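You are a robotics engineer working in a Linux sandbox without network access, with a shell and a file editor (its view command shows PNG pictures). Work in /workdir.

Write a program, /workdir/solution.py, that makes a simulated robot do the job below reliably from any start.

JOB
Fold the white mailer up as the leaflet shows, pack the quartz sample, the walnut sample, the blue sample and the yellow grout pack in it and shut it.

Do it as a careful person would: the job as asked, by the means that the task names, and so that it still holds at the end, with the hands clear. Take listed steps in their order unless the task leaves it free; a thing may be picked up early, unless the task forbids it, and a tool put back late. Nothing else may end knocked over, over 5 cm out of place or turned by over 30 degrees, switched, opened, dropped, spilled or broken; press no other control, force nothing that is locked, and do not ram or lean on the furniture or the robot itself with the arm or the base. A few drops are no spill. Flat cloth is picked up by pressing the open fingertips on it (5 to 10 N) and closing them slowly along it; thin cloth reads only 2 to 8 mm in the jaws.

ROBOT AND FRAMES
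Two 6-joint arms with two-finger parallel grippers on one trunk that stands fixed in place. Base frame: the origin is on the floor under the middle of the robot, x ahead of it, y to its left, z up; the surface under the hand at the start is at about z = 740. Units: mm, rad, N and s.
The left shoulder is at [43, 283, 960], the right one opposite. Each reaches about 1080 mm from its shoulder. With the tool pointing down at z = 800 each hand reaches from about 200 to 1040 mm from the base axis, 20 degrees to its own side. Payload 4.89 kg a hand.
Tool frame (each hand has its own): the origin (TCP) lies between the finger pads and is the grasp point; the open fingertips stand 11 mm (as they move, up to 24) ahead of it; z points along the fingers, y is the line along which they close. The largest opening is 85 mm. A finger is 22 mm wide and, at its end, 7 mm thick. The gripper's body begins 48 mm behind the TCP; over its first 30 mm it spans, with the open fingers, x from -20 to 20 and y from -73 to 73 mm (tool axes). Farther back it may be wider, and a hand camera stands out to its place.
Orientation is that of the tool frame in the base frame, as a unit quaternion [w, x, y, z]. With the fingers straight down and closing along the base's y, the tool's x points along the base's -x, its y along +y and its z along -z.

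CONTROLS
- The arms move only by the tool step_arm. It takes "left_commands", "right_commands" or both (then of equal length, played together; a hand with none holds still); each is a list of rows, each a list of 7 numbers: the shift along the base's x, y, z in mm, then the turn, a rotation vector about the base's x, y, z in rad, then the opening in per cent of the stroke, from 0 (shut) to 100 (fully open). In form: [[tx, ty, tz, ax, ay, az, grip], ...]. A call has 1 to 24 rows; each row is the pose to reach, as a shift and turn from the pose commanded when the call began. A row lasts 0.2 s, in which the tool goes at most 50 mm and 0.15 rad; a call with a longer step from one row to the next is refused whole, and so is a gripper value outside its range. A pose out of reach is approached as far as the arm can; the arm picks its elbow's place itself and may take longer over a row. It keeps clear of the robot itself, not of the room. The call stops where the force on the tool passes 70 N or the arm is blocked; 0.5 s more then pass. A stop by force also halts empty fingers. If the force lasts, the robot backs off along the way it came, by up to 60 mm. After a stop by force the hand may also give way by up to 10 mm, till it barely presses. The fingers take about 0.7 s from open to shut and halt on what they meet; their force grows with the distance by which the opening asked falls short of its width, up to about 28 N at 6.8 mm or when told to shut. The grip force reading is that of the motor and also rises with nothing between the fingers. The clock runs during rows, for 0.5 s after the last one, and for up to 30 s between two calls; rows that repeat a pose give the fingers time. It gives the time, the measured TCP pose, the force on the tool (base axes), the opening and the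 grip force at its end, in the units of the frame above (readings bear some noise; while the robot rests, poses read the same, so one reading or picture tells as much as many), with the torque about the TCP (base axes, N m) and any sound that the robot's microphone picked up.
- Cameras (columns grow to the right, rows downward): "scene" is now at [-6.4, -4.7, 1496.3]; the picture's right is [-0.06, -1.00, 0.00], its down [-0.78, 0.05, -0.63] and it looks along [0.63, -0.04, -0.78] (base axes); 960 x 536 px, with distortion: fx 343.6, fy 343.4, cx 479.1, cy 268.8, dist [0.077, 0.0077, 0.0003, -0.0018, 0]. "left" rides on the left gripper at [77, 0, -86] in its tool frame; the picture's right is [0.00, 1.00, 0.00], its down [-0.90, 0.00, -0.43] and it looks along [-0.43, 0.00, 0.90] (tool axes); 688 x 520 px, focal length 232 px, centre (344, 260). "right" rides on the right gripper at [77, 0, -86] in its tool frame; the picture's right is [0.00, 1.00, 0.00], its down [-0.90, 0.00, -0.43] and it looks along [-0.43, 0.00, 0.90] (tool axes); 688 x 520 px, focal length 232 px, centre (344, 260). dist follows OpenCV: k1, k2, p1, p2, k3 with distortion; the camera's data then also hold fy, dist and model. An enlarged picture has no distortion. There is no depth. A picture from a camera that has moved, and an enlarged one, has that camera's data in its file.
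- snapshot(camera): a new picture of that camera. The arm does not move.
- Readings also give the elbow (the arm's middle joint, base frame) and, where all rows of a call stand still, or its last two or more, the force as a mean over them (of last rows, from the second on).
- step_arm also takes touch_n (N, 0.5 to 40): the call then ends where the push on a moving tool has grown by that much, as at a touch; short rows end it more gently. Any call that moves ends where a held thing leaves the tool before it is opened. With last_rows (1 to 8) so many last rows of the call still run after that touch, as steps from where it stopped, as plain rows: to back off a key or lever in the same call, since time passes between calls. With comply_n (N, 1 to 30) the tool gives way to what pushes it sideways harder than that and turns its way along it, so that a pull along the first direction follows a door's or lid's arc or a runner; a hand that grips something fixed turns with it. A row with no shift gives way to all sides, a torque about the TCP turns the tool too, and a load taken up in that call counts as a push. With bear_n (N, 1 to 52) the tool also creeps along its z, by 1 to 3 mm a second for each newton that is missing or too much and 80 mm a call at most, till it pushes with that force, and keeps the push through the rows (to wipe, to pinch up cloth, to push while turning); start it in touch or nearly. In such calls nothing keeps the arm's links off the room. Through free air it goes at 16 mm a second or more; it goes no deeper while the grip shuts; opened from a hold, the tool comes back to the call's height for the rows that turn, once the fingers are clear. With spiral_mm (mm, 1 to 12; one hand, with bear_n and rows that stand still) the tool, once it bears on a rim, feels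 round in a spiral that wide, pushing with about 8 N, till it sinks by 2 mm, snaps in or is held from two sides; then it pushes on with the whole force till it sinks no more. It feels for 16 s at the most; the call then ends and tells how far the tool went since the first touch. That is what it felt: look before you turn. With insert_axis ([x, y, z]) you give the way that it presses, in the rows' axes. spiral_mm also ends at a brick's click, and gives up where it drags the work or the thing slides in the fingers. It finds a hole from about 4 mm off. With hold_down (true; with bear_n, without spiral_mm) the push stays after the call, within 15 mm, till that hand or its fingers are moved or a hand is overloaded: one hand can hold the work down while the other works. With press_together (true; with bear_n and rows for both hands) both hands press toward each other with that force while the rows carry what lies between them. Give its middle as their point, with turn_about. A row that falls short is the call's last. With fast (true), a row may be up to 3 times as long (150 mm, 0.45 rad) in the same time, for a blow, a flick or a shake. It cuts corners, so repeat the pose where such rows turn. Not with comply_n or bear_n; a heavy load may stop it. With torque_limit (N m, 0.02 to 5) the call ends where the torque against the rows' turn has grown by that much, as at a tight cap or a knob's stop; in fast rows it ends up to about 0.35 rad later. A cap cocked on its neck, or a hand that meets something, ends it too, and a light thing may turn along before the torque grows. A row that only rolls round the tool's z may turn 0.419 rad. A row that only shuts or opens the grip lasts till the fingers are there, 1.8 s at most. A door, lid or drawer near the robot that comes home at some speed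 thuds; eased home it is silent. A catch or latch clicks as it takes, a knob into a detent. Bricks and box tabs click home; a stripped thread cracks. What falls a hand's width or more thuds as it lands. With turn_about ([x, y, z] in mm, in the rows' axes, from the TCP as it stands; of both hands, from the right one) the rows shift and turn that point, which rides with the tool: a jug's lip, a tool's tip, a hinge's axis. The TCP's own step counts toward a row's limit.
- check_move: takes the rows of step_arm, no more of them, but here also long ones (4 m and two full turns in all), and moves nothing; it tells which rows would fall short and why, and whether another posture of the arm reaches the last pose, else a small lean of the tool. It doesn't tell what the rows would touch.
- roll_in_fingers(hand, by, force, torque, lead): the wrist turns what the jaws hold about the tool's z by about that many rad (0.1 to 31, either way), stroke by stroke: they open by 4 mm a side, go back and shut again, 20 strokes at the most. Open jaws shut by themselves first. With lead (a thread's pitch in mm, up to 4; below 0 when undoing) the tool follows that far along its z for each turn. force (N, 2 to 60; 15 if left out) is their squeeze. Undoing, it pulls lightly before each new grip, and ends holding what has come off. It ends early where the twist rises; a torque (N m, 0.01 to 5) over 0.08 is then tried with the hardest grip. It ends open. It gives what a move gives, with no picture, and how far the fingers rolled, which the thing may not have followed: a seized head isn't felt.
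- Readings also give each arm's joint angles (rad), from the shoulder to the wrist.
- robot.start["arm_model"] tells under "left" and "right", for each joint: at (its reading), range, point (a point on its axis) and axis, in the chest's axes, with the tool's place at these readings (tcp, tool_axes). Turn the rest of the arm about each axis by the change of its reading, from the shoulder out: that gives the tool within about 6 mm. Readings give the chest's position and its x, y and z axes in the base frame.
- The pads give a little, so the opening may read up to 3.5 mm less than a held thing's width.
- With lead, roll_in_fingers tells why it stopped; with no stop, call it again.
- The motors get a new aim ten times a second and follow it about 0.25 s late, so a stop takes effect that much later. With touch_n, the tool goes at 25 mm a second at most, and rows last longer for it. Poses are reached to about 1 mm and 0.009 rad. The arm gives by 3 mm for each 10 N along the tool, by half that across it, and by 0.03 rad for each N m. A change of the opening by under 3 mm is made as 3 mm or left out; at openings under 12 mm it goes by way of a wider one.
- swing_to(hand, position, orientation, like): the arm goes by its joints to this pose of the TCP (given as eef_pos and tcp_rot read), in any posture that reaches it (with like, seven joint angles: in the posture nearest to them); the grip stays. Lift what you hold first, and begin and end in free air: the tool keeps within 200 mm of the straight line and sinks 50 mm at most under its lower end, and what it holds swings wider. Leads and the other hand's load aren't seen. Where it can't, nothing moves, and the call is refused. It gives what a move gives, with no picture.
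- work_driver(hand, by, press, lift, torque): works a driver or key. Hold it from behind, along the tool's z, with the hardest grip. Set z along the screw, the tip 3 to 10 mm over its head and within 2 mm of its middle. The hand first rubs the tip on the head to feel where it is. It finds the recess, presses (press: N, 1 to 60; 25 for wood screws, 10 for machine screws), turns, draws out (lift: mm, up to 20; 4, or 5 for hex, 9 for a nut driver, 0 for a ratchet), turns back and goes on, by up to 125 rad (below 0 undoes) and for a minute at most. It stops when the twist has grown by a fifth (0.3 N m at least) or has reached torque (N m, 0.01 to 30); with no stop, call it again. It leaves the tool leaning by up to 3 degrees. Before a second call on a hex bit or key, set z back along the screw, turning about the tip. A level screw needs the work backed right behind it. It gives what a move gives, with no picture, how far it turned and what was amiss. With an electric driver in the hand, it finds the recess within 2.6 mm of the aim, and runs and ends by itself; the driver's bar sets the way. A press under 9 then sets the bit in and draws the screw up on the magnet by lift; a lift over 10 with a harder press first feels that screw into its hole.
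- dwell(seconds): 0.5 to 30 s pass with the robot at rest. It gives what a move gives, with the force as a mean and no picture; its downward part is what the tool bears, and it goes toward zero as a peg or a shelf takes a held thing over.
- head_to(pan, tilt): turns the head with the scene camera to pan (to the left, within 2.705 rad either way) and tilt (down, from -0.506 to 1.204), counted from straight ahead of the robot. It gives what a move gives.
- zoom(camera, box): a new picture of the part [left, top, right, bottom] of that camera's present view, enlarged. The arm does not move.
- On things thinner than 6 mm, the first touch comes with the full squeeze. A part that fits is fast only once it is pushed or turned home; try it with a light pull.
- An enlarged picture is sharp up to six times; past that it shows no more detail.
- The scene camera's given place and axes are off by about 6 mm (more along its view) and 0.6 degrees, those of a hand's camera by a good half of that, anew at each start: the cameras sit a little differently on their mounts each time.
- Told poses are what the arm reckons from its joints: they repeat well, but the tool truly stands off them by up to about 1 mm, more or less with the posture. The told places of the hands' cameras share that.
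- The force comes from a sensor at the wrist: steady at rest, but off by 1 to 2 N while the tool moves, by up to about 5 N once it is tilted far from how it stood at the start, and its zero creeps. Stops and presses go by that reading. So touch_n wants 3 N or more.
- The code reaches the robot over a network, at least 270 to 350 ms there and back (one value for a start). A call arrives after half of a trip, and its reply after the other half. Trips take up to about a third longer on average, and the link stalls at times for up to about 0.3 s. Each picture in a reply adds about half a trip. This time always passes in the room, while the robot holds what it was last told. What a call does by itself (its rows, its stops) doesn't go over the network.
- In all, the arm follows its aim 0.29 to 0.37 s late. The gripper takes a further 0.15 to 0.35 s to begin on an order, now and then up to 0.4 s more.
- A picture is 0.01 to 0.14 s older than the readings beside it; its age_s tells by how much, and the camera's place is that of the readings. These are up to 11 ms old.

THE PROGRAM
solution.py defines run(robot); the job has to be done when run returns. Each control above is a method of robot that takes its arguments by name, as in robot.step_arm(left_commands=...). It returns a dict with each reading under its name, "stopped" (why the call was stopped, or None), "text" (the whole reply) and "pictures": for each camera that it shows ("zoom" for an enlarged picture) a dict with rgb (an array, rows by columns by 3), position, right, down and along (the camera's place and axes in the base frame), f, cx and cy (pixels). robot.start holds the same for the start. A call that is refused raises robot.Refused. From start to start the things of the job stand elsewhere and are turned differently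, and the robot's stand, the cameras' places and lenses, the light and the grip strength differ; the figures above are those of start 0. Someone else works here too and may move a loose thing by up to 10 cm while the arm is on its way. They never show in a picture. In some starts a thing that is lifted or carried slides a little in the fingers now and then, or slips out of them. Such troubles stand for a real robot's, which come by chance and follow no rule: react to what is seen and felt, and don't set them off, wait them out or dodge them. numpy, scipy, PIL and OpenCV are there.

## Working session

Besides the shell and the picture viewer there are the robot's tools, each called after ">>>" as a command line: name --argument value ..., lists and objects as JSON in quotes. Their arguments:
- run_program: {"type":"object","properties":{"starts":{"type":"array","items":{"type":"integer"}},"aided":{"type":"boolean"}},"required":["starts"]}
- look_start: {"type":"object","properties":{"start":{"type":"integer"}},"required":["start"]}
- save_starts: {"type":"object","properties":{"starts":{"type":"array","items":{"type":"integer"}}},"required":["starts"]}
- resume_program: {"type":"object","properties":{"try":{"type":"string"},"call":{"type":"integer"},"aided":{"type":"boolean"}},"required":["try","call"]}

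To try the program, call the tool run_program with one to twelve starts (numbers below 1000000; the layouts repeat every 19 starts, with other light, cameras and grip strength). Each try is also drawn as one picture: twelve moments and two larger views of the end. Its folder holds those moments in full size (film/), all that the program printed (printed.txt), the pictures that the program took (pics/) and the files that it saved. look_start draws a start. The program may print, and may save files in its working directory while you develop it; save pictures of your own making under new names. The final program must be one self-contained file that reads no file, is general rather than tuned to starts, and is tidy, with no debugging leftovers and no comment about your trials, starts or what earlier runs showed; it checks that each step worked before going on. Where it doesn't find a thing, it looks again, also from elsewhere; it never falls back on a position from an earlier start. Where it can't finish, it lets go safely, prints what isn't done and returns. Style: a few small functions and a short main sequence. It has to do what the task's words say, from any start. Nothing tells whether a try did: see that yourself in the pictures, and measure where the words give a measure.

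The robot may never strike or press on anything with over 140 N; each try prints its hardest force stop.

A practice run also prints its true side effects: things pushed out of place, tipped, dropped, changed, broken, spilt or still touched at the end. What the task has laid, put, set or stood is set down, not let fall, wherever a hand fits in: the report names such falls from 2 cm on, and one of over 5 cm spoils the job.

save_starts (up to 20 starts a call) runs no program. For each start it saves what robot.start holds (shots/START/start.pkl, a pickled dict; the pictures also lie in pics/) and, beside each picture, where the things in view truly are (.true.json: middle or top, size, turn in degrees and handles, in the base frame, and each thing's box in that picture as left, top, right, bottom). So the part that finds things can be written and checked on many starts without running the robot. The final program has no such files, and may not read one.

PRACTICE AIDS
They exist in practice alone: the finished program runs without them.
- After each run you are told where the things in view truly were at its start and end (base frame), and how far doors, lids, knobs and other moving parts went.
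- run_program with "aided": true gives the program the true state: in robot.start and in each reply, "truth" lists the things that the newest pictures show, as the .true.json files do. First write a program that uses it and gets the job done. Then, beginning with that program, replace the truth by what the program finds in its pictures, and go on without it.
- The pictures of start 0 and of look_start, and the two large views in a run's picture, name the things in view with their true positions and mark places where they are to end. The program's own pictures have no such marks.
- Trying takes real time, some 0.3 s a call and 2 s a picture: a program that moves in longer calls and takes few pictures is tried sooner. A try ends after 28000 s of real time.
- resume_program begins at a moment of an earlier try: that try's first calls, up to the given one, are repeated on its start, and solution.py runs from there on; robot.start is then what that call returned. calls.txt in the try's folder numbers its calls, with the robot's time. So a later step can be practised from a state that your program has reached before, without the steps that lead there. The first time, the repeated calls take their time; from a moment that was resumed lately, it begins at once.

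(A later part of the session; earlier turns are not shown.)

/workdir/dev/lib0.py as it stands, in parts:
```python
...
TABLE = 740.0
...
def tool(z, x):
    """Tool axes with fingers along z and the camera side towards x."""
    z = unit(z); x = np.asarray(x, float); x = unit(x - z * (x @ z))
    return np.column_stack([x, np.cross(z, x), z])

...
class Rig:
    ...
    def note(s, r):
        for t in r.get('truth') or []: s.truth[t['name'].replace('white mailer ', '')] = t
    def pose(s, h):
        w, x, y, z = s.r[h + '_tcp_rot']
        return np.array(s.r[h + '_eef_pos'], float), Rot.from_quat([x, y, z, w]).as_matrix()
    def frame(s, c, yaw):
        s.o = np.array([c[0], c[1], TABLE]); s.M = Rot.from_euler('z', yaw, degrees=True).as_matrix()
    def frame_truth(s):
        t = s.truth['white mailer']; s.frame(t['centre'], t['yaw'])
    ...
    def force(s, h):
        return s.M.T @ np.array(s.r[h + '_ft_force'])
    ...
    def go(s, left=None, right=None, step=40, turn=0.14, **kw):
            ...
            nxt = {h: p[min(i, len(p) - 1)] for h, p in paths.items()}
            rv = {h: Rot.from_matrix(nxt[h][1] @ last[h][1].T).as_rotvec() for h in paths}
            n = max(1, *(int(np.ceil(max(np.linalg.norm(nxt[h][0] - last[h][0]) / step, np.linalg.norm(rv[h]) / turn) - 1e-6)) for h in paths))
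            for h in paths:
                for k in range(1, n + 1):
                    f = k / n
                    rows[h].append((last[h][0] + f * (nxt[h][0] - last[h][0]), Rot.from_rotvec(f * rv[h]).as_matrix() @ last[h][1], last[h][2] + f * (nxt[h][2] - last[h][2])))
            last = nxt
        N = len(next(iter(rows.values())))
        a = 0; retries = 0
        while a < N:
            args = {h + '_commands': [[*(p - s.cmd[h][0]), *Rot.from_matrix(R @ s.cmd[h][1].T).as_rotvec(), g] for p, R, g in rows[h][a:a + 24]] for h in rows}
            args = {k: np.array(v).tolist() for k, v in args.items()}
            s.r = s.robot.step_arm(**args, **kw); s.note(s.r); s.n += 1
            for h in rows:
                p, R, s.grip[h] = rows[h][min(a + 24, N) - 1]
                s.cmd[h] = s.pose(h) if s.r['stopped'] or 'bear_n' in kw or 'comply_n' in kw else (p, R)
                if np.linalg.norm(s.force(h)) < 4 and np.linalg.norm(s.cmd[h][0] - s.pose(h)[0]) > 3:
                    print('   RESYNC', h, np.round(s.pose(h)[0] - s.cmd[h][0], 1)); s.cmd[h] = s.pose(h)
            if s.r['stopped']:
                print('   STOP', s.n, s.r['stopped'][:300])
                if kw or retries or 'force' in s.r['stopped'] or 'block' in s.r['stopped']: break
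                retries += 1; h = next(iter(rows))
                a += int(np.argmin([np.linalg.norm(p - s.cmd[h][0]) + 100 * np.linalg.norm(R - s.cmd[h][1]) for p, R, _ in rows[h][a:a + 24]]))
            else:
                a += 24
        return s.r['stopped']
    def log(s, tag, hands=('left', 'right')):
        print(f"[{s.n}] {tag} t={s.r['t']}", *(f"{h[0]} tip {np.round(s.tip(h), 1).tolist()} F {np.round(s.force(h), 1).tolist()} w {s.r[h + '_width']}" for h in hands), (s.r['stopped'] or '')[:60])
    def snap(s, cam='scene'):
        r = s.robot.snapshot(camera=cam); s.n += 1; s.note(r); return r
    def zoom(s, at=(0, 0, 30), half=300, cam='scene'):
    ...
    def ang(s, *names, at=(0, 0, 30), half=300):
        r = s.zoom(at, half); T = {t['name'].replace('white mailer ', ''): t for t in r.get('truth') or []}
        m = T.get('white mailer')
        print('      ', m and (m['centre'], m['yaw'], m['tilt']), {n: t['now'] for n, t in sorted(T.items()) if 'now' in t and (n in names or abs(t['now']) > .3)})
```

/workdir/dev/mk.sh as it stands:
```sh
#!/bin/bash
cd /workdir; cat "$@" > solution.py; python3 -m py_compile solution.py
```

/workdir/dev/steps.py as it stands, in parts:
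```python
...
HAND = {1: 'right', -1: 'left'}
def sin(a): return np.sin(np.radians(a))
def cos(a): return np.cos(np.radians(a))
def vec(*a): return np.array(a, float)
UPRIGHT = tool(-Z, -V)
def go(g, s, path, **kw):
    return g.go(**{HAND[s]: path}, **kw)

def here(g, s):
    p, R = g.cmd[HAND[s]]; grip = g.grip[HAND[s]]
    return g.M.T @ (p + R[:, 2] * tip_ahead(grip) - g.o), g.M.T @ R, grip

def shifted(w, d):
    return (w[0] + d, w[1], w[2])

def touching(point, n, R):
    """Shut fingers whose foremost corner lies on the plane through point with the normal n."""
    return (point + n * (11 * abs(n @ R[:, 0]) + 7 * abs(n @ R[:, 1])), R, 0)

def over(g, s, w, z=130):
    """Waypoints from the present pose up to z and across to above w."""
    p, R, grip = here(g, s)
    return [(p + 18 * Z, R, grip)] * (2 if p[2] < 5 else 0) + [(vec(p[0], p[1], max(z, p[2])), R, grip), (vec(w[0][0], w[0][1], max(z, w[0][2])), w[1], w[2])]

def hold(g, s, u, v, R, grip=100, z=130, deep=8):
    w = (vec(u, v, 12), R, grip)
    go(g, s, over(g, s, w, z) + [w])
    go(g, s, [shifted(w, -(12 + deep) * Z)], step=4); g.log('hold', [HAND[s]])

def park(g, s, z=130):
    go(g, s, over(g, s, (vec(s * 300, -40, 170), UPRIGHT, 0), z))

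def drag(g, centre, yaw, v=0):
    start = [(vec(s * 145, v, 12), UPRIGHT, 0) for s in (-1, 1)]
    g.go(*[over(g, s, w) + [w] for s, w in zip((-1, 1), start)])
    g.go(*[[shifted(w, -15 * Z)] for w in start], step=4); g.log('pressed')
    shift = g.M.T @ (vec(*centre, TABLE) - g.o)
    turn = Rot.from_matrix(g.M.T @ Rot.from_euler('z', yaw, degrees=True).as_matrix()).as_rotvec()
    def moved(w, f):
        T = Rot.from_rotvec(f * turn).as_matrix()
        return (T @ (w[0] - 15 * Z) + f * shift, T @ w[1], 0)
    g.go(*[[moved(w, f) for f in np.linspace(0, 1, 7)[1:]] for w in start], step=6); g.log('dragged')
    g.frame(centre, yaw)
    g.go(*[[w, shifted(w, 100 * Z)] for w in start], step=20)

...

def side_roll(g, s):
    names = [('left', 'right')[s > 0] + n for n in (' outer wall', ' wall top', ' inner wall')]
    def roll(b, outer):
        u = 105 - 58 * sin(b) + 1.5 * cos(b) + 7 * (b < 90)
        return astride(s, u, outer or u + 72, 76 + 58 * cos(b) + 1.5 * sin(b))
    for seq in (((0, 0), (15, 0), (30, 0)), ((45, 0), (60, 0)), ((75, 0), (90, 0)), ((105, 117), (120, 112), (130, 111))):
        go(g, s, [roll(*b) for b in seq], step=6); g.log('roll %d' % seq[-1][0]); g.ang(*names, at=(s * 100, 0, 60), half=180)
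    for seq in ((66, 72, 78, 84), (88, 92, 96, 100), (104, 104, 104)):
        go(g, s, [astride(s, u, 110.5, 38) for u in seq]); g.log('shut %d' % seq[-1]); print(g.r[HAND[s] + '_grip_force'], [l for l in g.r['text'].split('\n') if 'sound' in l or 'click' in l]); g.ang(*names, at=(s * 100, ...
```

```bash
cd /workdir
cat dev/geom.py dev/rect.py | head -120; python3 - <<'EOF'
import json,glob,pickle
for s in range(19):
    t=json.load(open(glob.glob(f'/workdir/shots/{s}/pics/*scene.true.json')[0]))
    t=t if isinstance(t,list) else t.get('things',t)
    d={x['name']:x for x in t}
    m=d['white mailer']
    print(s,[round(c) for c in m['centre'][:2]],m['yaw'],*[(n[:3],round(d[n]['centre'][0]),round(d[n]['centre'][1]),round(d[n]['yaw'])) for n in('quartz sample','walnut sample','blue sample','yellow grout pack') if n in d])
print(d['quartz sample'])
EOF
```

```text
import json, pickle, numpy as np, cv2
from PIL import Image
from collections import defaultdict
P=defaultdict(lambda: defaultdict(list))
for s in range(19):
    T = {}
    for c in ['scene','left','right']:
        for t in json.load(open(f'shots/{s}/pics/000_{c}.true.json'))['things']:
            T[t['name']] = t
    m=T['white mailer']; a=np.radians(m['yaw']); R=np.array([[np.cos(a),np.sin(a),0],[-np.sin(a),np.cos(a),0],[0,0,1]])
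    for n,t in T.items():
        if 'moves' in t:
            P[n]['c'].append(R@(np.array(t['centre'])-m['centre']))
            P[n]['p'].append(R@(np.array(t['pivot'])-m['centre']))
            P[n]['a'].append(R@(np.array(t['axis'])))
            P[n]['so'].append(t['shut_open'])
            if 'handles' in t: P[n]['h'].append(R@(np.array(t['handles'][0])-m['centre']))
for n in sorted(P):
    print(n.ljust(32), len(P[n]['c']), {k:np.round(np.mean(v,0),1).tolist() for k,v in P[n].items()})
# rectified view
j=json.load(open('runs/002_start0/pics/006_zoom.json')); print(j)
im=np.array(Image.open('runs/002_start0/pics/006_zoom.png'))
a=np.radians(-114); c=np.array([652,-54,743.])
S=2.5
U,V=np.meshgrid(np.arange(-300,300,1/S),np.arange(380,-180,-1/S))
X=c+U[...,None]*np.array([np.cos(a),np.sin(a),0])+V[...,None]*np.array([-np.sin(a),np.cos(a),0])-j['position']
z=X@j['along']; px=j['cx']+j['f']*(X@j['right'])/z; py=j['cy']+j['f']*(X@j['down'])/z
o=cv2.remap(im,px.astype('f'),py.astype('f'),cv2.INTER_CUBIC)
Image.fromarray(o).save('pics/rect0.png')
import json, pickle, numpy as np, cv2
from PIL import Image
def proj(p, X):
    X = X - np.array(p['position']); z = X @ np.array(p['along']); x = X @ np.array(p['right']) / z; y = X @ np.array(p['down']) / z
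    if 'dist' in p:
        k1,k2,p1,p2,k3 = p['dist']; r2 = x*x+y*y; s = 1+k1*r2+k2*r2*r2+k3*r2**3
        x, y = x*s+2*p1*x*y+p2*(r2+2*x*x), y*s+p1*(r2+2*y*y)+2*p2*x*y
    return p['cx']+p['f']*x, p['cy']+p.get('fy',p['f'])*y
if __name__ == '__main__':
    W=np.zeros((5*300,4*400,3),np.uint8)
    for s in range(19):
        p=pickle.load(open(f'shots/{s}/start.pkl','rb'))['pictures']['scene']
        Y,X=np.meshgrid(np.arange(700,-700,-3.5),np.arange(1300,250,-3.5))
        a,b=proj(p,np.dstack([X,Y,X*0+740]))
        o=cv2.remap(np.array(p['rgb']),a.astype('f'),b.astype('f'),cv2.INTER_LINEAR)
        for x in (400,500,600): cv2.line(o,(0,int((1300-x)/3.5)),(30,int((1300-x)/3.5)),(255,0,0),1); cv2.line(o,(185,int((1300-x)/3.5)),(215,int((1300-x)/3.5)),(255,0,0),1)
        cv2.putText(o,f"{s} {p.get('model')}",(5,20),0,.6,(255,255,0),2)
        W[300*(s//4):300*(s//4)+300,400*(s%4):400*(s%4)+400]=o
    Image.fromarray(W).save('pics/tables.png')
0 [652, -54] -114.0 ('qua', 561, 282, -27) ('wal', 681, 273, -111) ('blu', 566, -518, 132) ('yel', 683, -412, 119)
1 [585, 32] -68.0 ('qua', 467, 381, -56) ('wal', 616, 349, -70) ('blu', 487, -373, -132) ('yel', 639, -352, -118)
2 [712, -46] -75.0 ('qua', 653, 291, -127) ('wal', 785, 290, 9) ('blu', 680, -470, -23) ('yel', 800, -415, -90)
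3 [664, 4] -74.0 ('qua', 523, 400, -174) ('wal', 666, 375, 152) ('blu', 552, -368, 89) ('yel', 662, -278, -52)
4 [627, 111] -127.0 ('qua', 522, 516, 145) ('wal', 676, 426, -48) ('blu', 531, -290, 33) ('yel', 678, -247, -138)
5 [619, 35] -84.0 ('qua', 554, 470, 164) ('wal', 667, 422, -102) ('blu', 557, -345, 65) ('yel', 688, -289, -49)
6 [617, -96] -60.0 ('qua', 522, 283, 104) ('wal', 643, 224, -108) ('blu', 478, -509, -153) ('yel', 582, -374, 99)
7 [590, -5] -109.0 ('qua', 515, 307, 68) ('wal', 650, 315, -90) ('blu', 476, -389, 62) ('yel', 638, -374, -44)
8 [574, -14] -56.0 ('qua', 535, 418, -125) ('wal', 608, 314, -172) ('blu', 465, -325, 75) ('yel', 610, -323, -178)
9 [563, -85] -90.0 ('qua', 493, 273, 173) ('wal', 645, 254, -9) ('blu', 500, -523, -114) ('yel', 641, -453, 64)
10 [675, -125] -112.0 ('qua', 571, 233, -47) ('wal', 704, 205, -120) ('blu', 637, -506, -31) ('yel', 747, -470, -92)
11 [588, -12] -74.0 ('qua', 517, 412, 94) ('wal', 652, 298, 8) ('blu', 620, -416, -23) ('yel', 665, -315, -26)
12 [689, 62] -70.0 ('qua', 616, 412, -137) ('wal', 721, 419, -98) ('blu', 597, -299, 153) ('yel', 726, -287, 112)
13 [609, -73] -84.0 ('qua', 556, 274, -25) ('wal', 690, 244, -165) ('blu', 583, -443, 47) ('yel', 688, -421, 108)
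14 [703, 12] -103.0 ('qua', 618, 391, 19) ('wal', 780, 336, 36) ('blu', 620, -335, -5) ('yel', 756, -356, -53)
15 [720, 68] -52.0 ('qua', 599, 407, 34) ('wal', 744, 410, -112) ('blu', 579, -279, 155) ('yel', 729, -280, -167)
16 [682, -36] -63.0 ('qua', 620, 285, -75) ('wal', 758, 323, -14) ('blu', 643, -434, 170) ('yel', 775, -421, -77)
17 [626, 18] -83.0 ('qua', 599, 387, -120) ('wal', 695, 355, -95) ('blu', 540, -315, -111) ('yel', 663, -333, -136)
18 [591, 89] -84.0 ('qua', 485, 438, -131) ('wal', 628, 419, -26) ('blu', 503, -355, -10) ('yel', 637, -313, -66)
{'name': 'quartz sample', 'centre': [485.0, 438.0, 750.0], 'size': [100.0, 50.0, 20.0], 'yaw': -131.0, 'tilt': 0, 'foot_top_z': [740.0, 760.0], 'box': [296, 237, 342, 282]}
```

View /workdir/pics/tables.png

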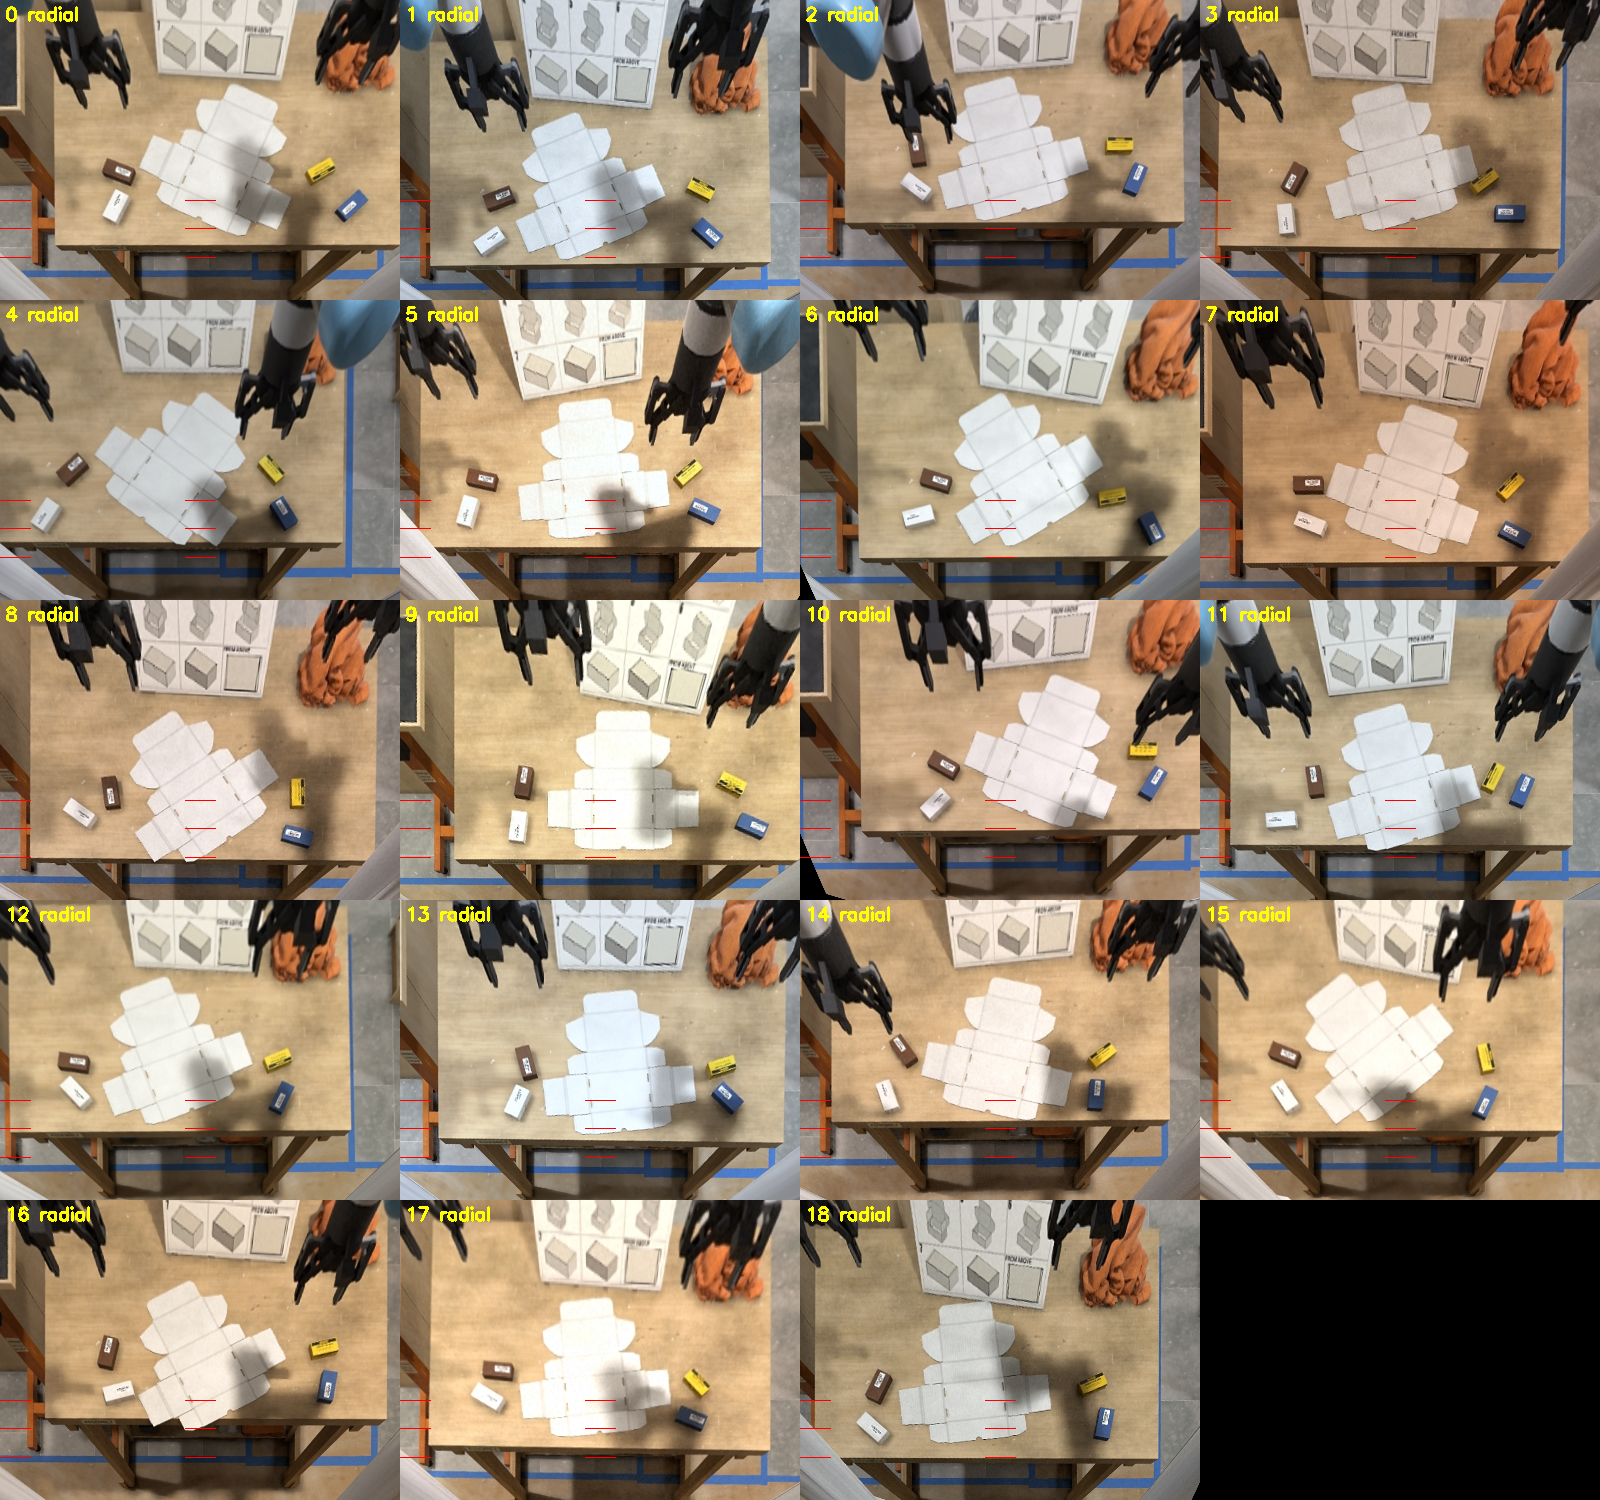

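```bash
cd /workdir; cp dev/steps.py dev/steps_old.py; python3 - <<'EOF'
src=open('dev/steps.py').read()
head=src[:src.index('def drag(')]
new='''def look(g, *names, at=(0, 40, 30), half=300):
    g.ang(*names, at=at, half=half); g.frame_truth()

def edge_v(g, u=0):
    """Where the table's front edge crosses the line u of the mailer's frame."""
    return (g.edge - g.o[0] - g.M[0, 0] * u) / g.M[0, 1]

def drag(g, centre, yaw=-90, v=0, gain=1.15):
    start = [(vec(s * 145, v, 12), UPRIGHT, 0) for s in (-1, 1)]
    g.go(*[over(g, s, w) + [w] for s, w in zip((-1, 1), start)])
    g.go(*[[shifted(w, -15 * Z)] for w in start], step=4)
    shift = gain * g.M.T @ (vec(*centre, TABLE) - g.o)
    turn = gain * Rot.from_matrix(g.M.T @ Rot.from_euler('z', yaw, degrees=True).as_matrix()).as_rotvec()
    def moved(w, f):
        T = Rot.from_rotvec(f * turn).as_matrix()
        return (T @ (w[0] - 15 * Z) + f * shift, T @ w[1], 0)
    g.go(*[[moved(w, f) for f in np.linspace(0, 1, 7)[1:]] for w in start], step=6); g.log('dragged')
    g.go(*[[shifted(moved(w, 1), z * Z) for z in (15, 115)] for w in start], step=20)
    g.frame(centre, yaw); look(g)

def on_wall(e, u, a, R, r=55):
    """Shut fingers on the outer face of the front (e = -1) or back (e = 1) wall, folded by a."""
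    out, n = vec(0, e * cos(a), sin(a)), vec(0, e * sin(a), -cos(a))
    return touching(vec(u, e * 66.5, 1.5) + r * out + 1.5 * n, n, R)

def front_wall(g, s, most=155):
    R = tool((0, sin(30), -cos(30)), s * U)
    def push(a):
        out, n = vec(0, -cos(a), sin(a)), vec(0, -sin(a), -cos(a))
        if a < 60:
            return (vec(s * 70, -66.5, 1.5) + 73 * out + 1.5 * n + 14 * R[:, 2] + 7 * vec(0, -cos(30), -sin(30)), R, 0)
        return on_wall(-1, s * 70, a, R, 59 if a < 100 else 55)
    hold(g, -s, -s * 38, 30, UPRIGHT)
    w = shifted(push(0), -15 * V)
    go(g, s, over(g, s, w) + [w])
    go(g, s, [push(a) for a in (0, 10, 20, 30, 45, 60, 75, 90, 105, 120, 130, 140, most)], step=6)
    g.robot.dwell(seconds=4); g.log('front'); g.ang('front wall')
    go(g, s, [push(a) for a in (130, 110, 90, 70)] + [shifted(push(70), vec(0, -10, 60))], step=10); look(g, 'front wall')

def leaning(s, lean=45):
    """Fingers pointing inward and down from the side s, the camera to the front."""
    return tool((-s * sin(lean), 0, -cos(lean)), -V)

def rocked(g, w, tilt):
    T = Rot.from_rotvec(np.radians(tilt) * -g.M[1]).as_matrix(); pivot = vec(0, edge_v(g), 0)
    return (pivot + T @ (w[0] - pivot), T @ w[1], w[2])

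def under_tuck(s, a, r=216):
    R = leaning(s, np.interp(a, (80, 130), (52, 25))); n = vec(0, sin(a), -cos(a))
    edge = vec(s * 92, 66.5 + r * cos(a), 1.5 + r * sin(a)) + 1.5 * n
    return (edge + 20 * R[:, 2] + np.interp(a, (80, 130), (0, -10)) * s * U + n * (11 * abs(n @ R[:, 0]) + 7 * abs(n @ R[:, 1]) + 20 * max(0, -n @ R[:, 2]) * (a < 90)), R, 0)

def hold_aside(g, s):
    hold(g, s, s * 232, 25, tool(-Z, s * U), grip=62, z=110)

def back_wall(g, s, most=155):
    R = leaning(s, 52)
    w = (vec(s * 125, 280, 12), R, 0)
    go(g, s, over(g, s, w, 100) + [w])
    hold(g, -s, -s * 10, edge_v(g) + 8, tool(-Z, -s * U), grip=62, deep=4); held = here(g, -s)
    go(g, -s, [rocked(g, held, t) for t in (3, 6, 9, 12)]); g.log('rock')
    go(g, s, [(vec(s * 76, 280, 12), R, 0)], step=15); g.log('under')
    go(g, -s, [rocked(g, held, t) for t in (9, 6, 3, 0)])
    go(g, s, [under_tuck(s, a) for a in (10, 20, 30, 45, 60, 75, 60, 45, 30, 18)], step=15)
    hold_aside(g, -s); look(g, 'back wall', 'lid', at=(0, 80, 60))
    go(g, s, [under_tuck(s, a) for a in (30, 45, 60, 75, 90, 105, 120, 138)], step=15); g.robot.dwell(seconds=3); g.log('back'); g.ang('back wall', 'lid', at=(0, 80, 60))
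    go(g, s, [under_tuck(s, a) for a in (120, 105, 90, 75, 60)], step=15); look(g, 'back wall', 'lid', at=(0, 80, 60))
    push = lambda a: on_wall(1, s * 30, a, behind(s, np.interp(a, (90, 140), (48, 25))))
    w = shifted(push(65), 25 * V)
    go(g, s, [shifted(under_tuck(s, 60), 60 * V), shifted(w, vec(0, 60, 60)), w])
    go(g, s, [push(a) for a in (65, 80, 95, 110, 120, 130, 140, most)], step=6); g.robot.dwell(seconds=4); g.log('back'); g.ang('back wall', 'lid', at=(0, 80, 60))
    go(g, s, [push(a) for a in (130, 110, 90, 70)] + [shifted(push(70), 30 * V)], step=10); look(g, 'back wall', 'lid', at=(0, 80, 60))

def behind(s, lean):
    return tool((0, -sin(lean), -cos(lean)), s * U)

def ear(g, s, e, most=148):
    def push(b, back=0):
        n = s * U * sin(b) + e * V * cos(b)
        lean = np.interp(b, (20, 80), (0, 30))
        R = leaning(s, 50) if e > 0 else tool(-Z * cos(lean) - n * sin(lean), -V)
        return touching(vec(s * 105, e * 67, 16) + 48 * (s * U * cos(b) - e * V * sin(b)) + (1.5 + back) * n, n, R)
    if e > 0:
        w = shifted(push(-20, 14), s * 60 * U)
        go(g, s, [shifted(w, vec(0, 40, 40)), w, push(-20, 14)])
    else:
        w = push(-20, 16); go(g, s, over(g, s, w, 110) + [w])
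    name = ('left', 'right')[s > 0] + (' front ear', ' back ear')[e > 0]
    go(g, s, [push(b) for b in (-20, 0, 20, 40, 60, 80, 100, 120, 135, most)], step=8); g.robot.dwell(seconds=4); g.log(name); g.ang(name, at=(s * 100, e * 50, 40), half=150)
    go(g, s, [push(b) for b in (135, 120, 100, 80, 65)] + [shifted(push(65), vec(s * 50, 0, 30))], step=10); g.ang(name, at=(s * 100, e * 50, 40), half=150)

def right_walls(g, s):
    R = tool(-Z, -V); w = on_wall(-1, s * 70, 55, R)
    go(g, s, over(g, s, w, 110) + [w]); go(g, s, [on_wall(-1, s * 70, a, R) for a in (75, 91, 91, 75)], step=6)
    R = behind(s, 48); w = on_wall(1, s * 70, 60, R)
    go(g, s, over(g, s, (vec(s * 260, -40, 0), UPRIGHT, 0), 110) + [(vec(s * 260, 200, 90), R, 0), shifted(w, 50 * V), w])
    go(g, s, [on_wall(1, s * 70, a, R) for a in (75, 91, 91, 75)], step=6)
    go(g, s, [shifted(w, 50 * V), (vec(s * 260, 200, 90), R, 0)]); look(g, 'back wall', 'front wall')

def under_side(s, a, v):
    R = leaning(s, 45); n = vec(s * sin(a), 0, -cos(a))
    edge = vec(s * (108.3 + 149.5 * cos(a)), v, 1.5 + 149.5 * sin(a)) + 1.5 * n
    return (edge + 22 * R[:, 2] + n * (7 * abs(n @ R[:, 1]) + 22 * max(0, -n @ R[:, 2])), R, 0)

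def astride(s, inner, outer, z):
    return (vec(s * (inner + outer) / 2, 0, z), UPRIGHT, (outer - inner) / .85)

def side_up(g, s):
    R = leaning(s, 45)
    w = (vec(s * 280, 44, 7), R, 0)
    hold(g, -s, -s * 45, edge_v(g, -s * 45) + 14, tool(-Z, -s * U), grip=62, deep=5, z=110); held = here(g, -s)
    go(g, s, over(g, s, w, 110) + [w])
    go(g, -s, [rocked(g, held, t) for t in (5, 10, 15, 20)]); g.log('rock')
    go(g, s, [(vec(s * 250, 44, 7), R, 0)], step=10); g.log('under')
    go(g, -s, [rocked(g, held, t) for t in (15, 10, 5, 0)]); g.log('rock')
    names = [('left', 'right')[s > 0] + n for n in (' outer wall', ' wall top', ' inner wall')]
    go(g, s, [under_side(s, *a) for a in ((10, 44), (20, 42), (30, 42), (45, 30), (60, 15), (75, 0), (88, 0))], step=10); g.log('side'); look(g, *names, at=(s * 100, 0, 60), half=180)
    go(g, s, [astride(s, 121, 121, 133)] + [astride(s, 121, 121 + w, 133) for w in (15, 30, 45, 60, 72, 72)])

'''
tail=src[src.index('def side_roll('):]
open('dev/steps.py','w').write(head+new+tail)
EOF
cat > dev/e7.py <<'EOF'

def run(robot):
    g = Rig(robot); g.frame_truth(); g.edge = 395
    drag(g, (g.edge + 108, 50))
    front_wall(g, 1)
    park(g, -1)
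    drag(g, (g.edge + 22, 50), v=15)
    back_wall(g, 1)
    ear(g, 1, 1); ear(g, 1, -1)
    hold_aside(g, 1); go(g, -1, over(g, -1, (vec(-280, 150, 0), UPRIGHT, 0), 110)); look(g)
    ear(g, -1, 1); ear(g, -1, -1); right_walls(g, -1)
EOF
dev/mk.sh dev/lib0.py dev/steps.py dev/e7.py
```

```text
(no output)
```

>>> run_program --starts '[18]' --aided true

```text
start 18: the program ran to its end; ended at 250 s after 84 calls; force stops 0; side effects: wj mailer right side is still touched; wj mailer right dust is still touched; picture: runs/026_start18/film.png
truly, at the start (base frame, mm): white mailer middle [591.0, 89.0, 741.0], turned -84.0 degrees; quartz sample middle [485.0, 438.0, 750.0], turned -131.0 degrees; white mailer inside top [595.0, 90.0, 743.0], turned -84.0 degrees; walnut sample middle [628.0, 419.0, 749.0], turned -26.0 degrees; blue sample middle [503.0, -355.0, 749.0], turned -10.0 degrees; yellow grout pack middle [637.0, -313.0, 749.0], turned -66.0 degrees; white mailer right inner wall middle [615.0, -133.0, 741.0], turned to 0.0 degrees (shut 90.0, open 0.0); white mailer right wall top middle [611.0, -94.0, 741.0], turned to 0.0 degrees (shut 90.0, open 0.0); white mailer left inner wall middle [567.0, 312.0, 741.0], turned to 0.0 degrees (shut 90.0, open 0.0); white mailer left back ear middle [678.0, 235.0, 741.0], turned to 0.0 degrees (shut 90.0, open 0.0); white mailer left wall top middle [571.0, 273.0, 741.0], turned to 0.0 degrees (shut 90.0, open 0.0); white mailer right outer wall middle [606.0, -55.0, 741.0], turned to -0.0 degrees (shut 90.0, open 0.0); white mailer left lid wing middle [782.0, 235.0, 741.0], turned to 0.0 degrees (shut 90.0, open 0.0); white mailer left outer wall middle [575.0, 234.0, 741.0],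 turned to -0.0 degrees (shut 90.0, open 0.0); white mailer right back ear middle [707.0, -34.0, 741.0], turned to 0.0 degrees (shut 90.0, open 0.0); white mailer right front ear middle [504.0, -56.0, 741.0], turned to -0.0 degrees (shut 90.0, open 0.0)
truly, at the end (base frame, mm): white mailer middle [403.0, -42.0, 742.0], turned -81.0 degrees; quartz sample middle [485.0, 438.0, 750.0], turned -131.0 degrees; white mailer inside top [407.0, -42.0, 743.0], turned -81.0 degrees; walnut sample middle [628.0, 419.0, 749.0], turned -26.0 degrees; white mailer right outer wall middle [425.0, -186.0, 741.0], turned to -0.0 degrees (shut 90.0, open 0.0); white mailer right back ear middle [463.0, -143.0, 782.0], turned to 84.0 degrees (shut 90.0, open 0.0); white mailer right wall top middle [431.0, -225.0, 742.0], turned to 0.1 degrees (shut 90.0, open 0.0); white mailer right front ear middle [376.0, -153.0, 782.0], turned to 90.1 degrees (shut 90.0, open 0.0); white mailer right inner wall middle [437.0, -264.0, 742.0], turned to 0.0 degrees (shut 90.0, open 0.0); white mailer right lid wing middle [514.0, -151.0, 878.0], turned to 0.2 degrees (shut 90.0, open 0.0); white mailer back wall middle [476.0, -31.0, 777.0], turned to 78.7 degrees (shut 90.0, open 0.0); white mailer front wall middle [331.0, -54.0, 777.0], turned to 79.5 degrees (shut 90.0, open 0.0); white mailer lid middle [495.0, -28.0, 877.0], turned to 0.5 degrees (shut 90.0, open 0.0); white mailer tuck flap middle [513.0, -25.0, 973.0], turned to 0.1 degrees (shut 90.0, open 0.0); white mailer left lid wing middle [476.0, 95.0, 878.0], turned to 0.9 degrees (shut 90.0, open 0.0); white mailer left back ear middle [455.0, 102.0, 776.0], turned to -1.3 degrees (shut 90.0, open 0.0)
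truly, parts that move: white mailer right inner wall turns from 90 (shut) to 0 (open) degrees: 0 at the start, 0 to 1.2 on the way, 0 at the end; white mailer right wall top turns from 90 (shut) to 0 (open) degrees: 0 at the start, -0.1 to 1.1 on the way, 0.1 at the end; white mailer left inner wall turns from 90 (shut) to 0 (open) degrees: 0 at the start, 0 to 0.2 on the way, 0.1 at the end; white mailer left back ear turns from 90 (shut) to 0 (open) degrees: 0 at the start, -28.9 to 0.5 on the way, -1.3 at the end; white mailer left wall top turns from 90 (shut) to 0 (open) degrees: 0 at the start, -0.2 to 0.1 on the way, -0.1 at the end; white mailer right outer wall turns from 90 (shut) to 0 (open) degrees: -0 at the start, -0 to -0 on the way, -0 at the end; white mailer left lid wing turns from 90 (shut) to 0 (open) degrees: 0 at the start, 0 to 0.9 on the way, 0.9 at the end; white mailer left outer wall turns from 90 (shut) to 0 (open) degrees: -0 at the start, -0 to -0 on the way, 0 at the end
1, 'right back ear': -1.4}
[38] back t=122.6 l tip [-231.9, 25.5, 2.3] F [-0.7, -2.9, 27.0] w 55.4 r tip [28.9, 24.0, 35.9] F [2.1, 9.2, 21.9] w 0.0 
       ([418.0, 49.0, 741.0], -90.0, 0) {'back wall': 148.6, 'front wall': 78.6, 'left back ear': -28.9, 'lid': 1.0, 'right back ear': -28.9}
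       ([418.0, 49.0, 742.0], -90.0, 0) {'back wall': 86.0, 'left back ear': -12.0, 'left front ear': -12.6, 'lid': 0.9, 'right back ear': -12.0}
[44] right back ear t=144.5 l tip [-231.9, 25.6, 2.2] F [-0.6, -3.0, 27.8] w 55.4 r tip [70.7, 30.7, 16.1] F [2.6, -0.6, 0.7] w 0.0 
       ([418.0, 49.0, 742.0], -90.0, 0) {'back wall': 82.2, 'left back ear': -12.0, 'right back ear': 144.5, 'right front ear': -12.6}
       ([418.0, 49.0, 742.0], -90.0, 0) {'left back ear': -12.0, 'right back ear': 84.5, 'right front ear': -12.6}
[50] right front ear t=165.2 l tip [-232.1, 26.2, 2.2] F [-1.3, -2.3, 27.6] w 55.4 r tip [70.1, -30.1, 16.5] F [1.6, -0.1, -1.0] w 0.0 
       ([426.0, 49.0, 742.0], -88.0, 0) {'back wall': 81.3, 'front wall': 79.6, 'left back ear': -12.0, 'right back ear': 84.5, 'right front ear': 154.1, 'right wall top': 1.1}
       ([426.0, 49.0, 742.0], -88.0, 0) {'left back ear': -12.0, 'left front ear': -12.6, 'right back ear': 84.5, 'right front ear': 90.6, 'right inner wall': 1.2, 'right wall top': 1.1}
[55] hold t=182.1 r tip [231.3, 26.6, 2.5] F [2.1, -3.4, 28.6] w 55.4 
   STOP 56 stopped in row 4 (left hand): the held thing left the tool; the commanded pose is now the measured one
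       ([425.0, 49.0, 742.0], -88.0, 0) {'left back ear': -12.0, 'right back ear': 84.5, 'right front ear': 90.6}
[61] left back ear t=199.3 l tip [-72.4, 29.4, 16.1] F [-6.4, -1.2, 1.0] w 0.0 r tip [232.3, 11.8, 3.1] F [3.0, 0.1, 3.6] w 52.9 
       ([398.0, -33.0, 742.0], -79.0, 0) {'left back ear': 0.0, 'right back ear': 84.1, 'right front ear': 90.1}
       ([396.0, -33.0, 742.0], -78.0, 0) {'left back ear': -1.3, 'right back ear': 84.1, 'right front ear': 90.1}
[67] left front ear t=220.1 l tip [-72.3, -30.7, 17.2] F [-9.6, 0.4, 4.2] w 0.0 r tip [232.7, 11.7, 3.1] F [5.1, -0.3, 3.8] w 52.9 
       ([404.0, -43.0, 742.0], -81.0, 0) {'left back ear': -1.3, 'left front ear': -12.6, 'right back ear': 84.0, 'right front ear': 90.1}
       ([403.0, -43.0, 742.0], -81.0, 0) {'back wall': 79.0, 'right back ear': 84.0, 'right front ear': 90.1}
       ([403.0, -42.0, 742.0], -81.0, 0) {'back wall': 78.7, 'front wall': 79.5, 'lid': 0.5, 'right back ear': 84.0, 'right front ear': 90.1}
```

```bash
cd /workdir; cat runs/026_start18/printed.txt | cut -c1-260 | head -30; cat runs/026_start18/calls.txt | sed -n 48,66p | cut -c1-200
```

```text
[3] dragged t=10.7 l tip [-111.0, -84.8, 2.6] F [-3.3, 5.4, 14.1] w 0.0 r tip [176.9, -119.4, 2.8] F [-1.2, 5.4, 12.9] w 0.0 
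       ([505.0, 50.0, 742.0], -89.0, 0) {}
[7] hold t=18.1 l tip [-38.3, 30.1, 2.9] F [-3.8, -6.9, 26.9] w 85.7 
[10] front t=32.5 l tip [-37.9, 31.9, 2.6] F [-1.4, -0.4, 24.6] w 86.0 r tip [69.2, -19.3, 33.4] F [2.5, -6.8, 15.5] w 0.0 
       ([508.0, 50.0, 741.0], -88.0, 0) {'front wall': 147.2, 'left front ear': -27.9, 'right front ear': -27.9}
       ([508.0, 50.0, 741.0], -88.0, 0) {'front wall': 85.5, 'left front ear': -12.6, 'right front ear': -12.6}
[17] dragged t=58.7 l tip [-148.0, -79.7, 2.5] F [-0.9, 6.5, 14.1] w 0.0 r tip [141.9, -91.1, 2.7] F [1.9, 6.2, 13.5] w 0.0 
       ([418.0, 49.0, 742.0], -90.0, 0) {'left front ear': -12.6, 'right front ear': -12.6}
[22] hold t=71.1 l tip [-10.3, -14.6, 2.7] F [-3.1, -1.8, 18.6] w 54.4 
[23] rock t=72.9 l tip [-10.4, -16.0, 5.1] F [-2.3, -7.9, 19.2] w 54.7 r tip [125.0, 280.2, 12.2] F [1.0, 0.2, -0.1] w 0.0 
[24] under t=74.8 l tip [-10.3, -16.0, 5.1] F [-2.0, -8.0, 18.9] w 54.7 r tip [76.1, 279.8, 12.3] F [1.7, 0.4, 0.2] w 0.0 
   STOP 28 stopped in row 3 (left hand): the held thing left the tool; the commanded pose is now the measured one
[30] hold t=92.5 l tip [-231.9, 25.5, 2.3] F [-0.8, -3.0, 27.5] w 55.4 
       ([418.0, 49.0, 742.0], -90.0, 0) {'left front ear': -12.6, 'lid': 0.2}
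[33] back t=101.5 l tip [-231.9, 25.6, 2.3] F [-0.8, -3.0, 27.2] w 55.4 r tip [73.5, -86.0, 136.4] F [0.3, 1.3, 0.9] w 0.0 
       ([418.0, 49.0, 742.0], -90.0, 0) {'left back ear': -1.4, 'left front ear': -12.6, 'lid': 9.1, 'right front ear': -12.6}
       ([418.0, 49.0, 742.0], -90.0, 0) {'left back ear': -1.4, 'left front ear': -12.6, 'lid': 1.1, 'right back ear': -1.4}
[38] back t=122.6 l tip [-231.9, 25.5, 2.3] F [-0.7, -2.9, 27.0] w 55.4 r tip [28.9, 24.0, 35.9] F [2.1, 9.2, 21.9] w 0.0 
       ([418.0, 49.0, 741.0], -90.0, 0) {'back wall': 148.6, 'front wall': 78.6, 'left back ear': -28.9, 'lid': 1.0, 'right back ear': -28.9}
       ([418.0, 49.0, 742.0], -90.0, 0) {'back wall': 86.0, 'left back ear': -12.0, 'left front ear': -12.6, 'lid': 0.9, 'right back ear': -12.0}
[44] right back ear t=144.5 l tip [-231.9, 25.6, 2.2] F [-0.6, -3.0, 27.8] w 55.4 r tip [70.7, 30.7, 16.1] F [2.6, -0.6, 0.7] w 0.0 
       ([418.0, 49.0, 742.0], -90.0, 0) {'back wall': 82.2, 'left back ear': -12.0, 'right back ear': 144.5, 'right front ear': -12.6}
       ([418.0, 49.0, 742.0], -90.0, 0) {'left back ear': -12.0, 'right back ear': 84.5, 'right front ear': -12.6}
[50] right front ear t=165.2 l tip [-232.1, 26.2, 2.2] F [-1.3, -2.3, 27.6] w 55.4 r tip [70.1, -30.1, 16.5] F [1.6, -0.1, -1.0] w 0.0 
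       ([426.0, 49.0, 742.0], -88.0, 0) {'back wall': 81.3, 'front wall': 79.6, 'left back ear': -12.0, 'right back ear': 84.5, 'right front ear': 154.1, 'right wall top': 1.1}
       ([426.0, 49.0, 742.0], -88.0, 0) {'left back ear': -12.0, 'left front ear': -12.6, 'right back ear': 84.5, 'right front ear': 90.6, 'right inner wall': 1.2, 'right wall top': 1.1}
[55] hold t=182.1 r tip [231.3, 26.6, 2.5] F [2.1, -3.4, 28.6] w 55.4 
   STOP 56 stopped in row 4 (left hand): the held thing left the tool; the commanded pose is now the measured one
       ([425.0, 49.0, 742.0], -88.0, 0) {'left back ear': -12.0, 'right back ear': 84.5, 'right front ear': 90.6}
[61] left back ear t=199.3 l tip [-72.4, 29.4, 16.1] F [-6.4, -1.2, 1.0] w 0.0 r tip [232.3, 11.8, 3.1] F [3.0, 0.1, 3.6] w 52.9 
48 149.4 s dwell
49 149.9 s zoom
50 154.3 s step_arm
51 154.6 s zoom
52 158.2 s step_arm
53 164.0 s step_arm
54 165.2 s step_arm
55 170.2 s dwell
56 170.6 s zoom
57 175.0 s step_arm
58 175.4 s zoom
59 180.0 s step_arm
60 182.1 s step_arm
61 184.2 s step_arm
62 188.2 s step_arm
63 188.6 s zoom
64 192.0 s step_arm
65 197.9 s step_arm
66 199.3 s step_arm
```

View /workdir/runs/026_start18/film.png

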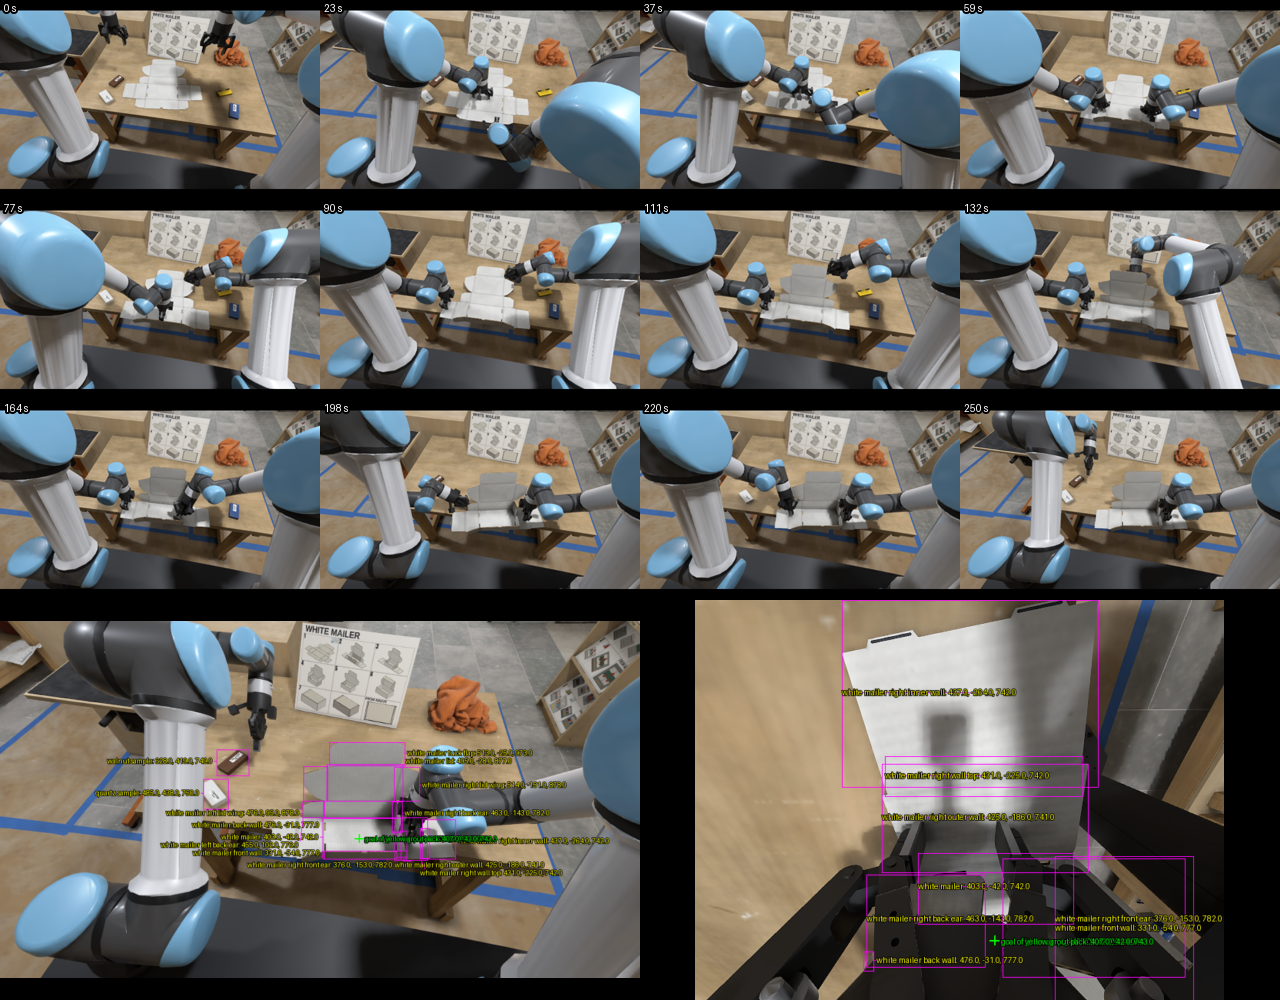

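```bash
cd /workdir; python3 - <<'EOF'
s=open('dev/lib0.py').read()
a=s.index("        N = len(next(iter(rows.values())))"); b=s.index("    def log(")
s=s[:a]+'''        N = len(next(iter(rows.values())))
        a = 0; retries = 0
        while a < N:
            args = {h + '_commands': [[*(p - s.cmd[h][0]), *Rot.from_matrix(R @ s.cmd[h][1].T).as_rotvec(), g] for p, R, g in rows[h][a:a + 24]] for h in rows}
            args = {k: np.array(v).tolist() for k, v in args.items()}
            s.r = s.robot.step_arm(**args, **kw); s.note(s.r); s.n += 1
            for h in rows:
                p, R, s.grip[h] = rows[h][min(a + 24, N) - 1]
                s.cmd[h] = s.pose(h) if s.r['stopped'] or 'bear_n' in kw or 'comply_n' in kw else (p, R)
                if np.linalg.norm(s.force(h)) < 4 and np.linalg.norm(s.cmd[h][0] - s.pose(h)[0]) > 3:
                    print('   SHORT', h, np.round(s.pose(h)[0] - s.cmd[h][0], 1), s.r['text'][:200])
            if s.r['stopped']:
                print('   STOP', s.n, s.r['stopped'][:300])
                h = next(iter(rows))
                for other in set(s.cmd) - set(rows):
                    rows[other] = [(*s.cmd[other], s.grip[other])] * N; s.cmd[other] = s.pose(other)
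                if kw or retries > 1 or 'force' in s.r['stopped'] or 'block' in s.r['stopped']: break
                retries += 1
                a += int(np.argmin([np.linalg.norm(p - s.cmd[h][0]) + 100 * np.linalg.norm(R - s.cmd[h][1]) for p, R, _ in rows[h][a:a + 24]]))
            else:
                a += 24
        return s.r['stopped']
'''+s[b:]
open('dev/lib0.py','w').write(s)
s=open('dev/steps.py').read()
s=s.replace("return [(p + 18 * Z, R, grip)] * (2 if p[2] < 5 else 0) + [(vec(p[0], p[1], max(z, p[2])), R, grip),","if p[2] < 5 and grip > 0: grip = min(100, grip + 8)\n    return [(p + 18 * Z, R, grip)] * (2 if p[2] < 5 else 0) + [(vec(p[0], p[1], max(z, p[2])), R, grip),")
s=s.replace("w = push(-20, 16); go(g, s, over(g, s, w, 110) + [w])","w = push(-20, 32); go(g, s, over(g, s, w, 110) + [w]); g.log('before')\n        for b in (-20, 0, 20, 40, 60, 80):\n            go(g, s, [push(b)], step=8); g.log(b, [HAND[s]])")
s=s.replace("go(g, s, [push(b) for b in (-20, 0, 20, 40, 60, 80, 100, 120, 135, most)], step=8)","go(g, s, [push(b) for b in (-20, 0, 20, 40, 60, 80, 100, 120, 135, most)[6 * (e < 0):]], step=8)")
open('dev/steps.py','w').write(s)
EOF
cat > dev/e7.py <<'EOF'

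def run(robot):
    g = Rig(robot); g.frame((418, 49), -90); g.edge = 395
    ear(g, 1, -1); look(g)
    hold_aside(g, 1); go(g, -1, over(g, -1, (vec(-280, 150, 0), UPRIGHT, 0), 110)); look(g)
    ear(g, -1, 1); ear(g, -1, -1); right_walls(g, -1)
EOF
dev/mk.sh dev/lib0.py dev/steps.py dev/e7.py
```

```text
(no output)
```

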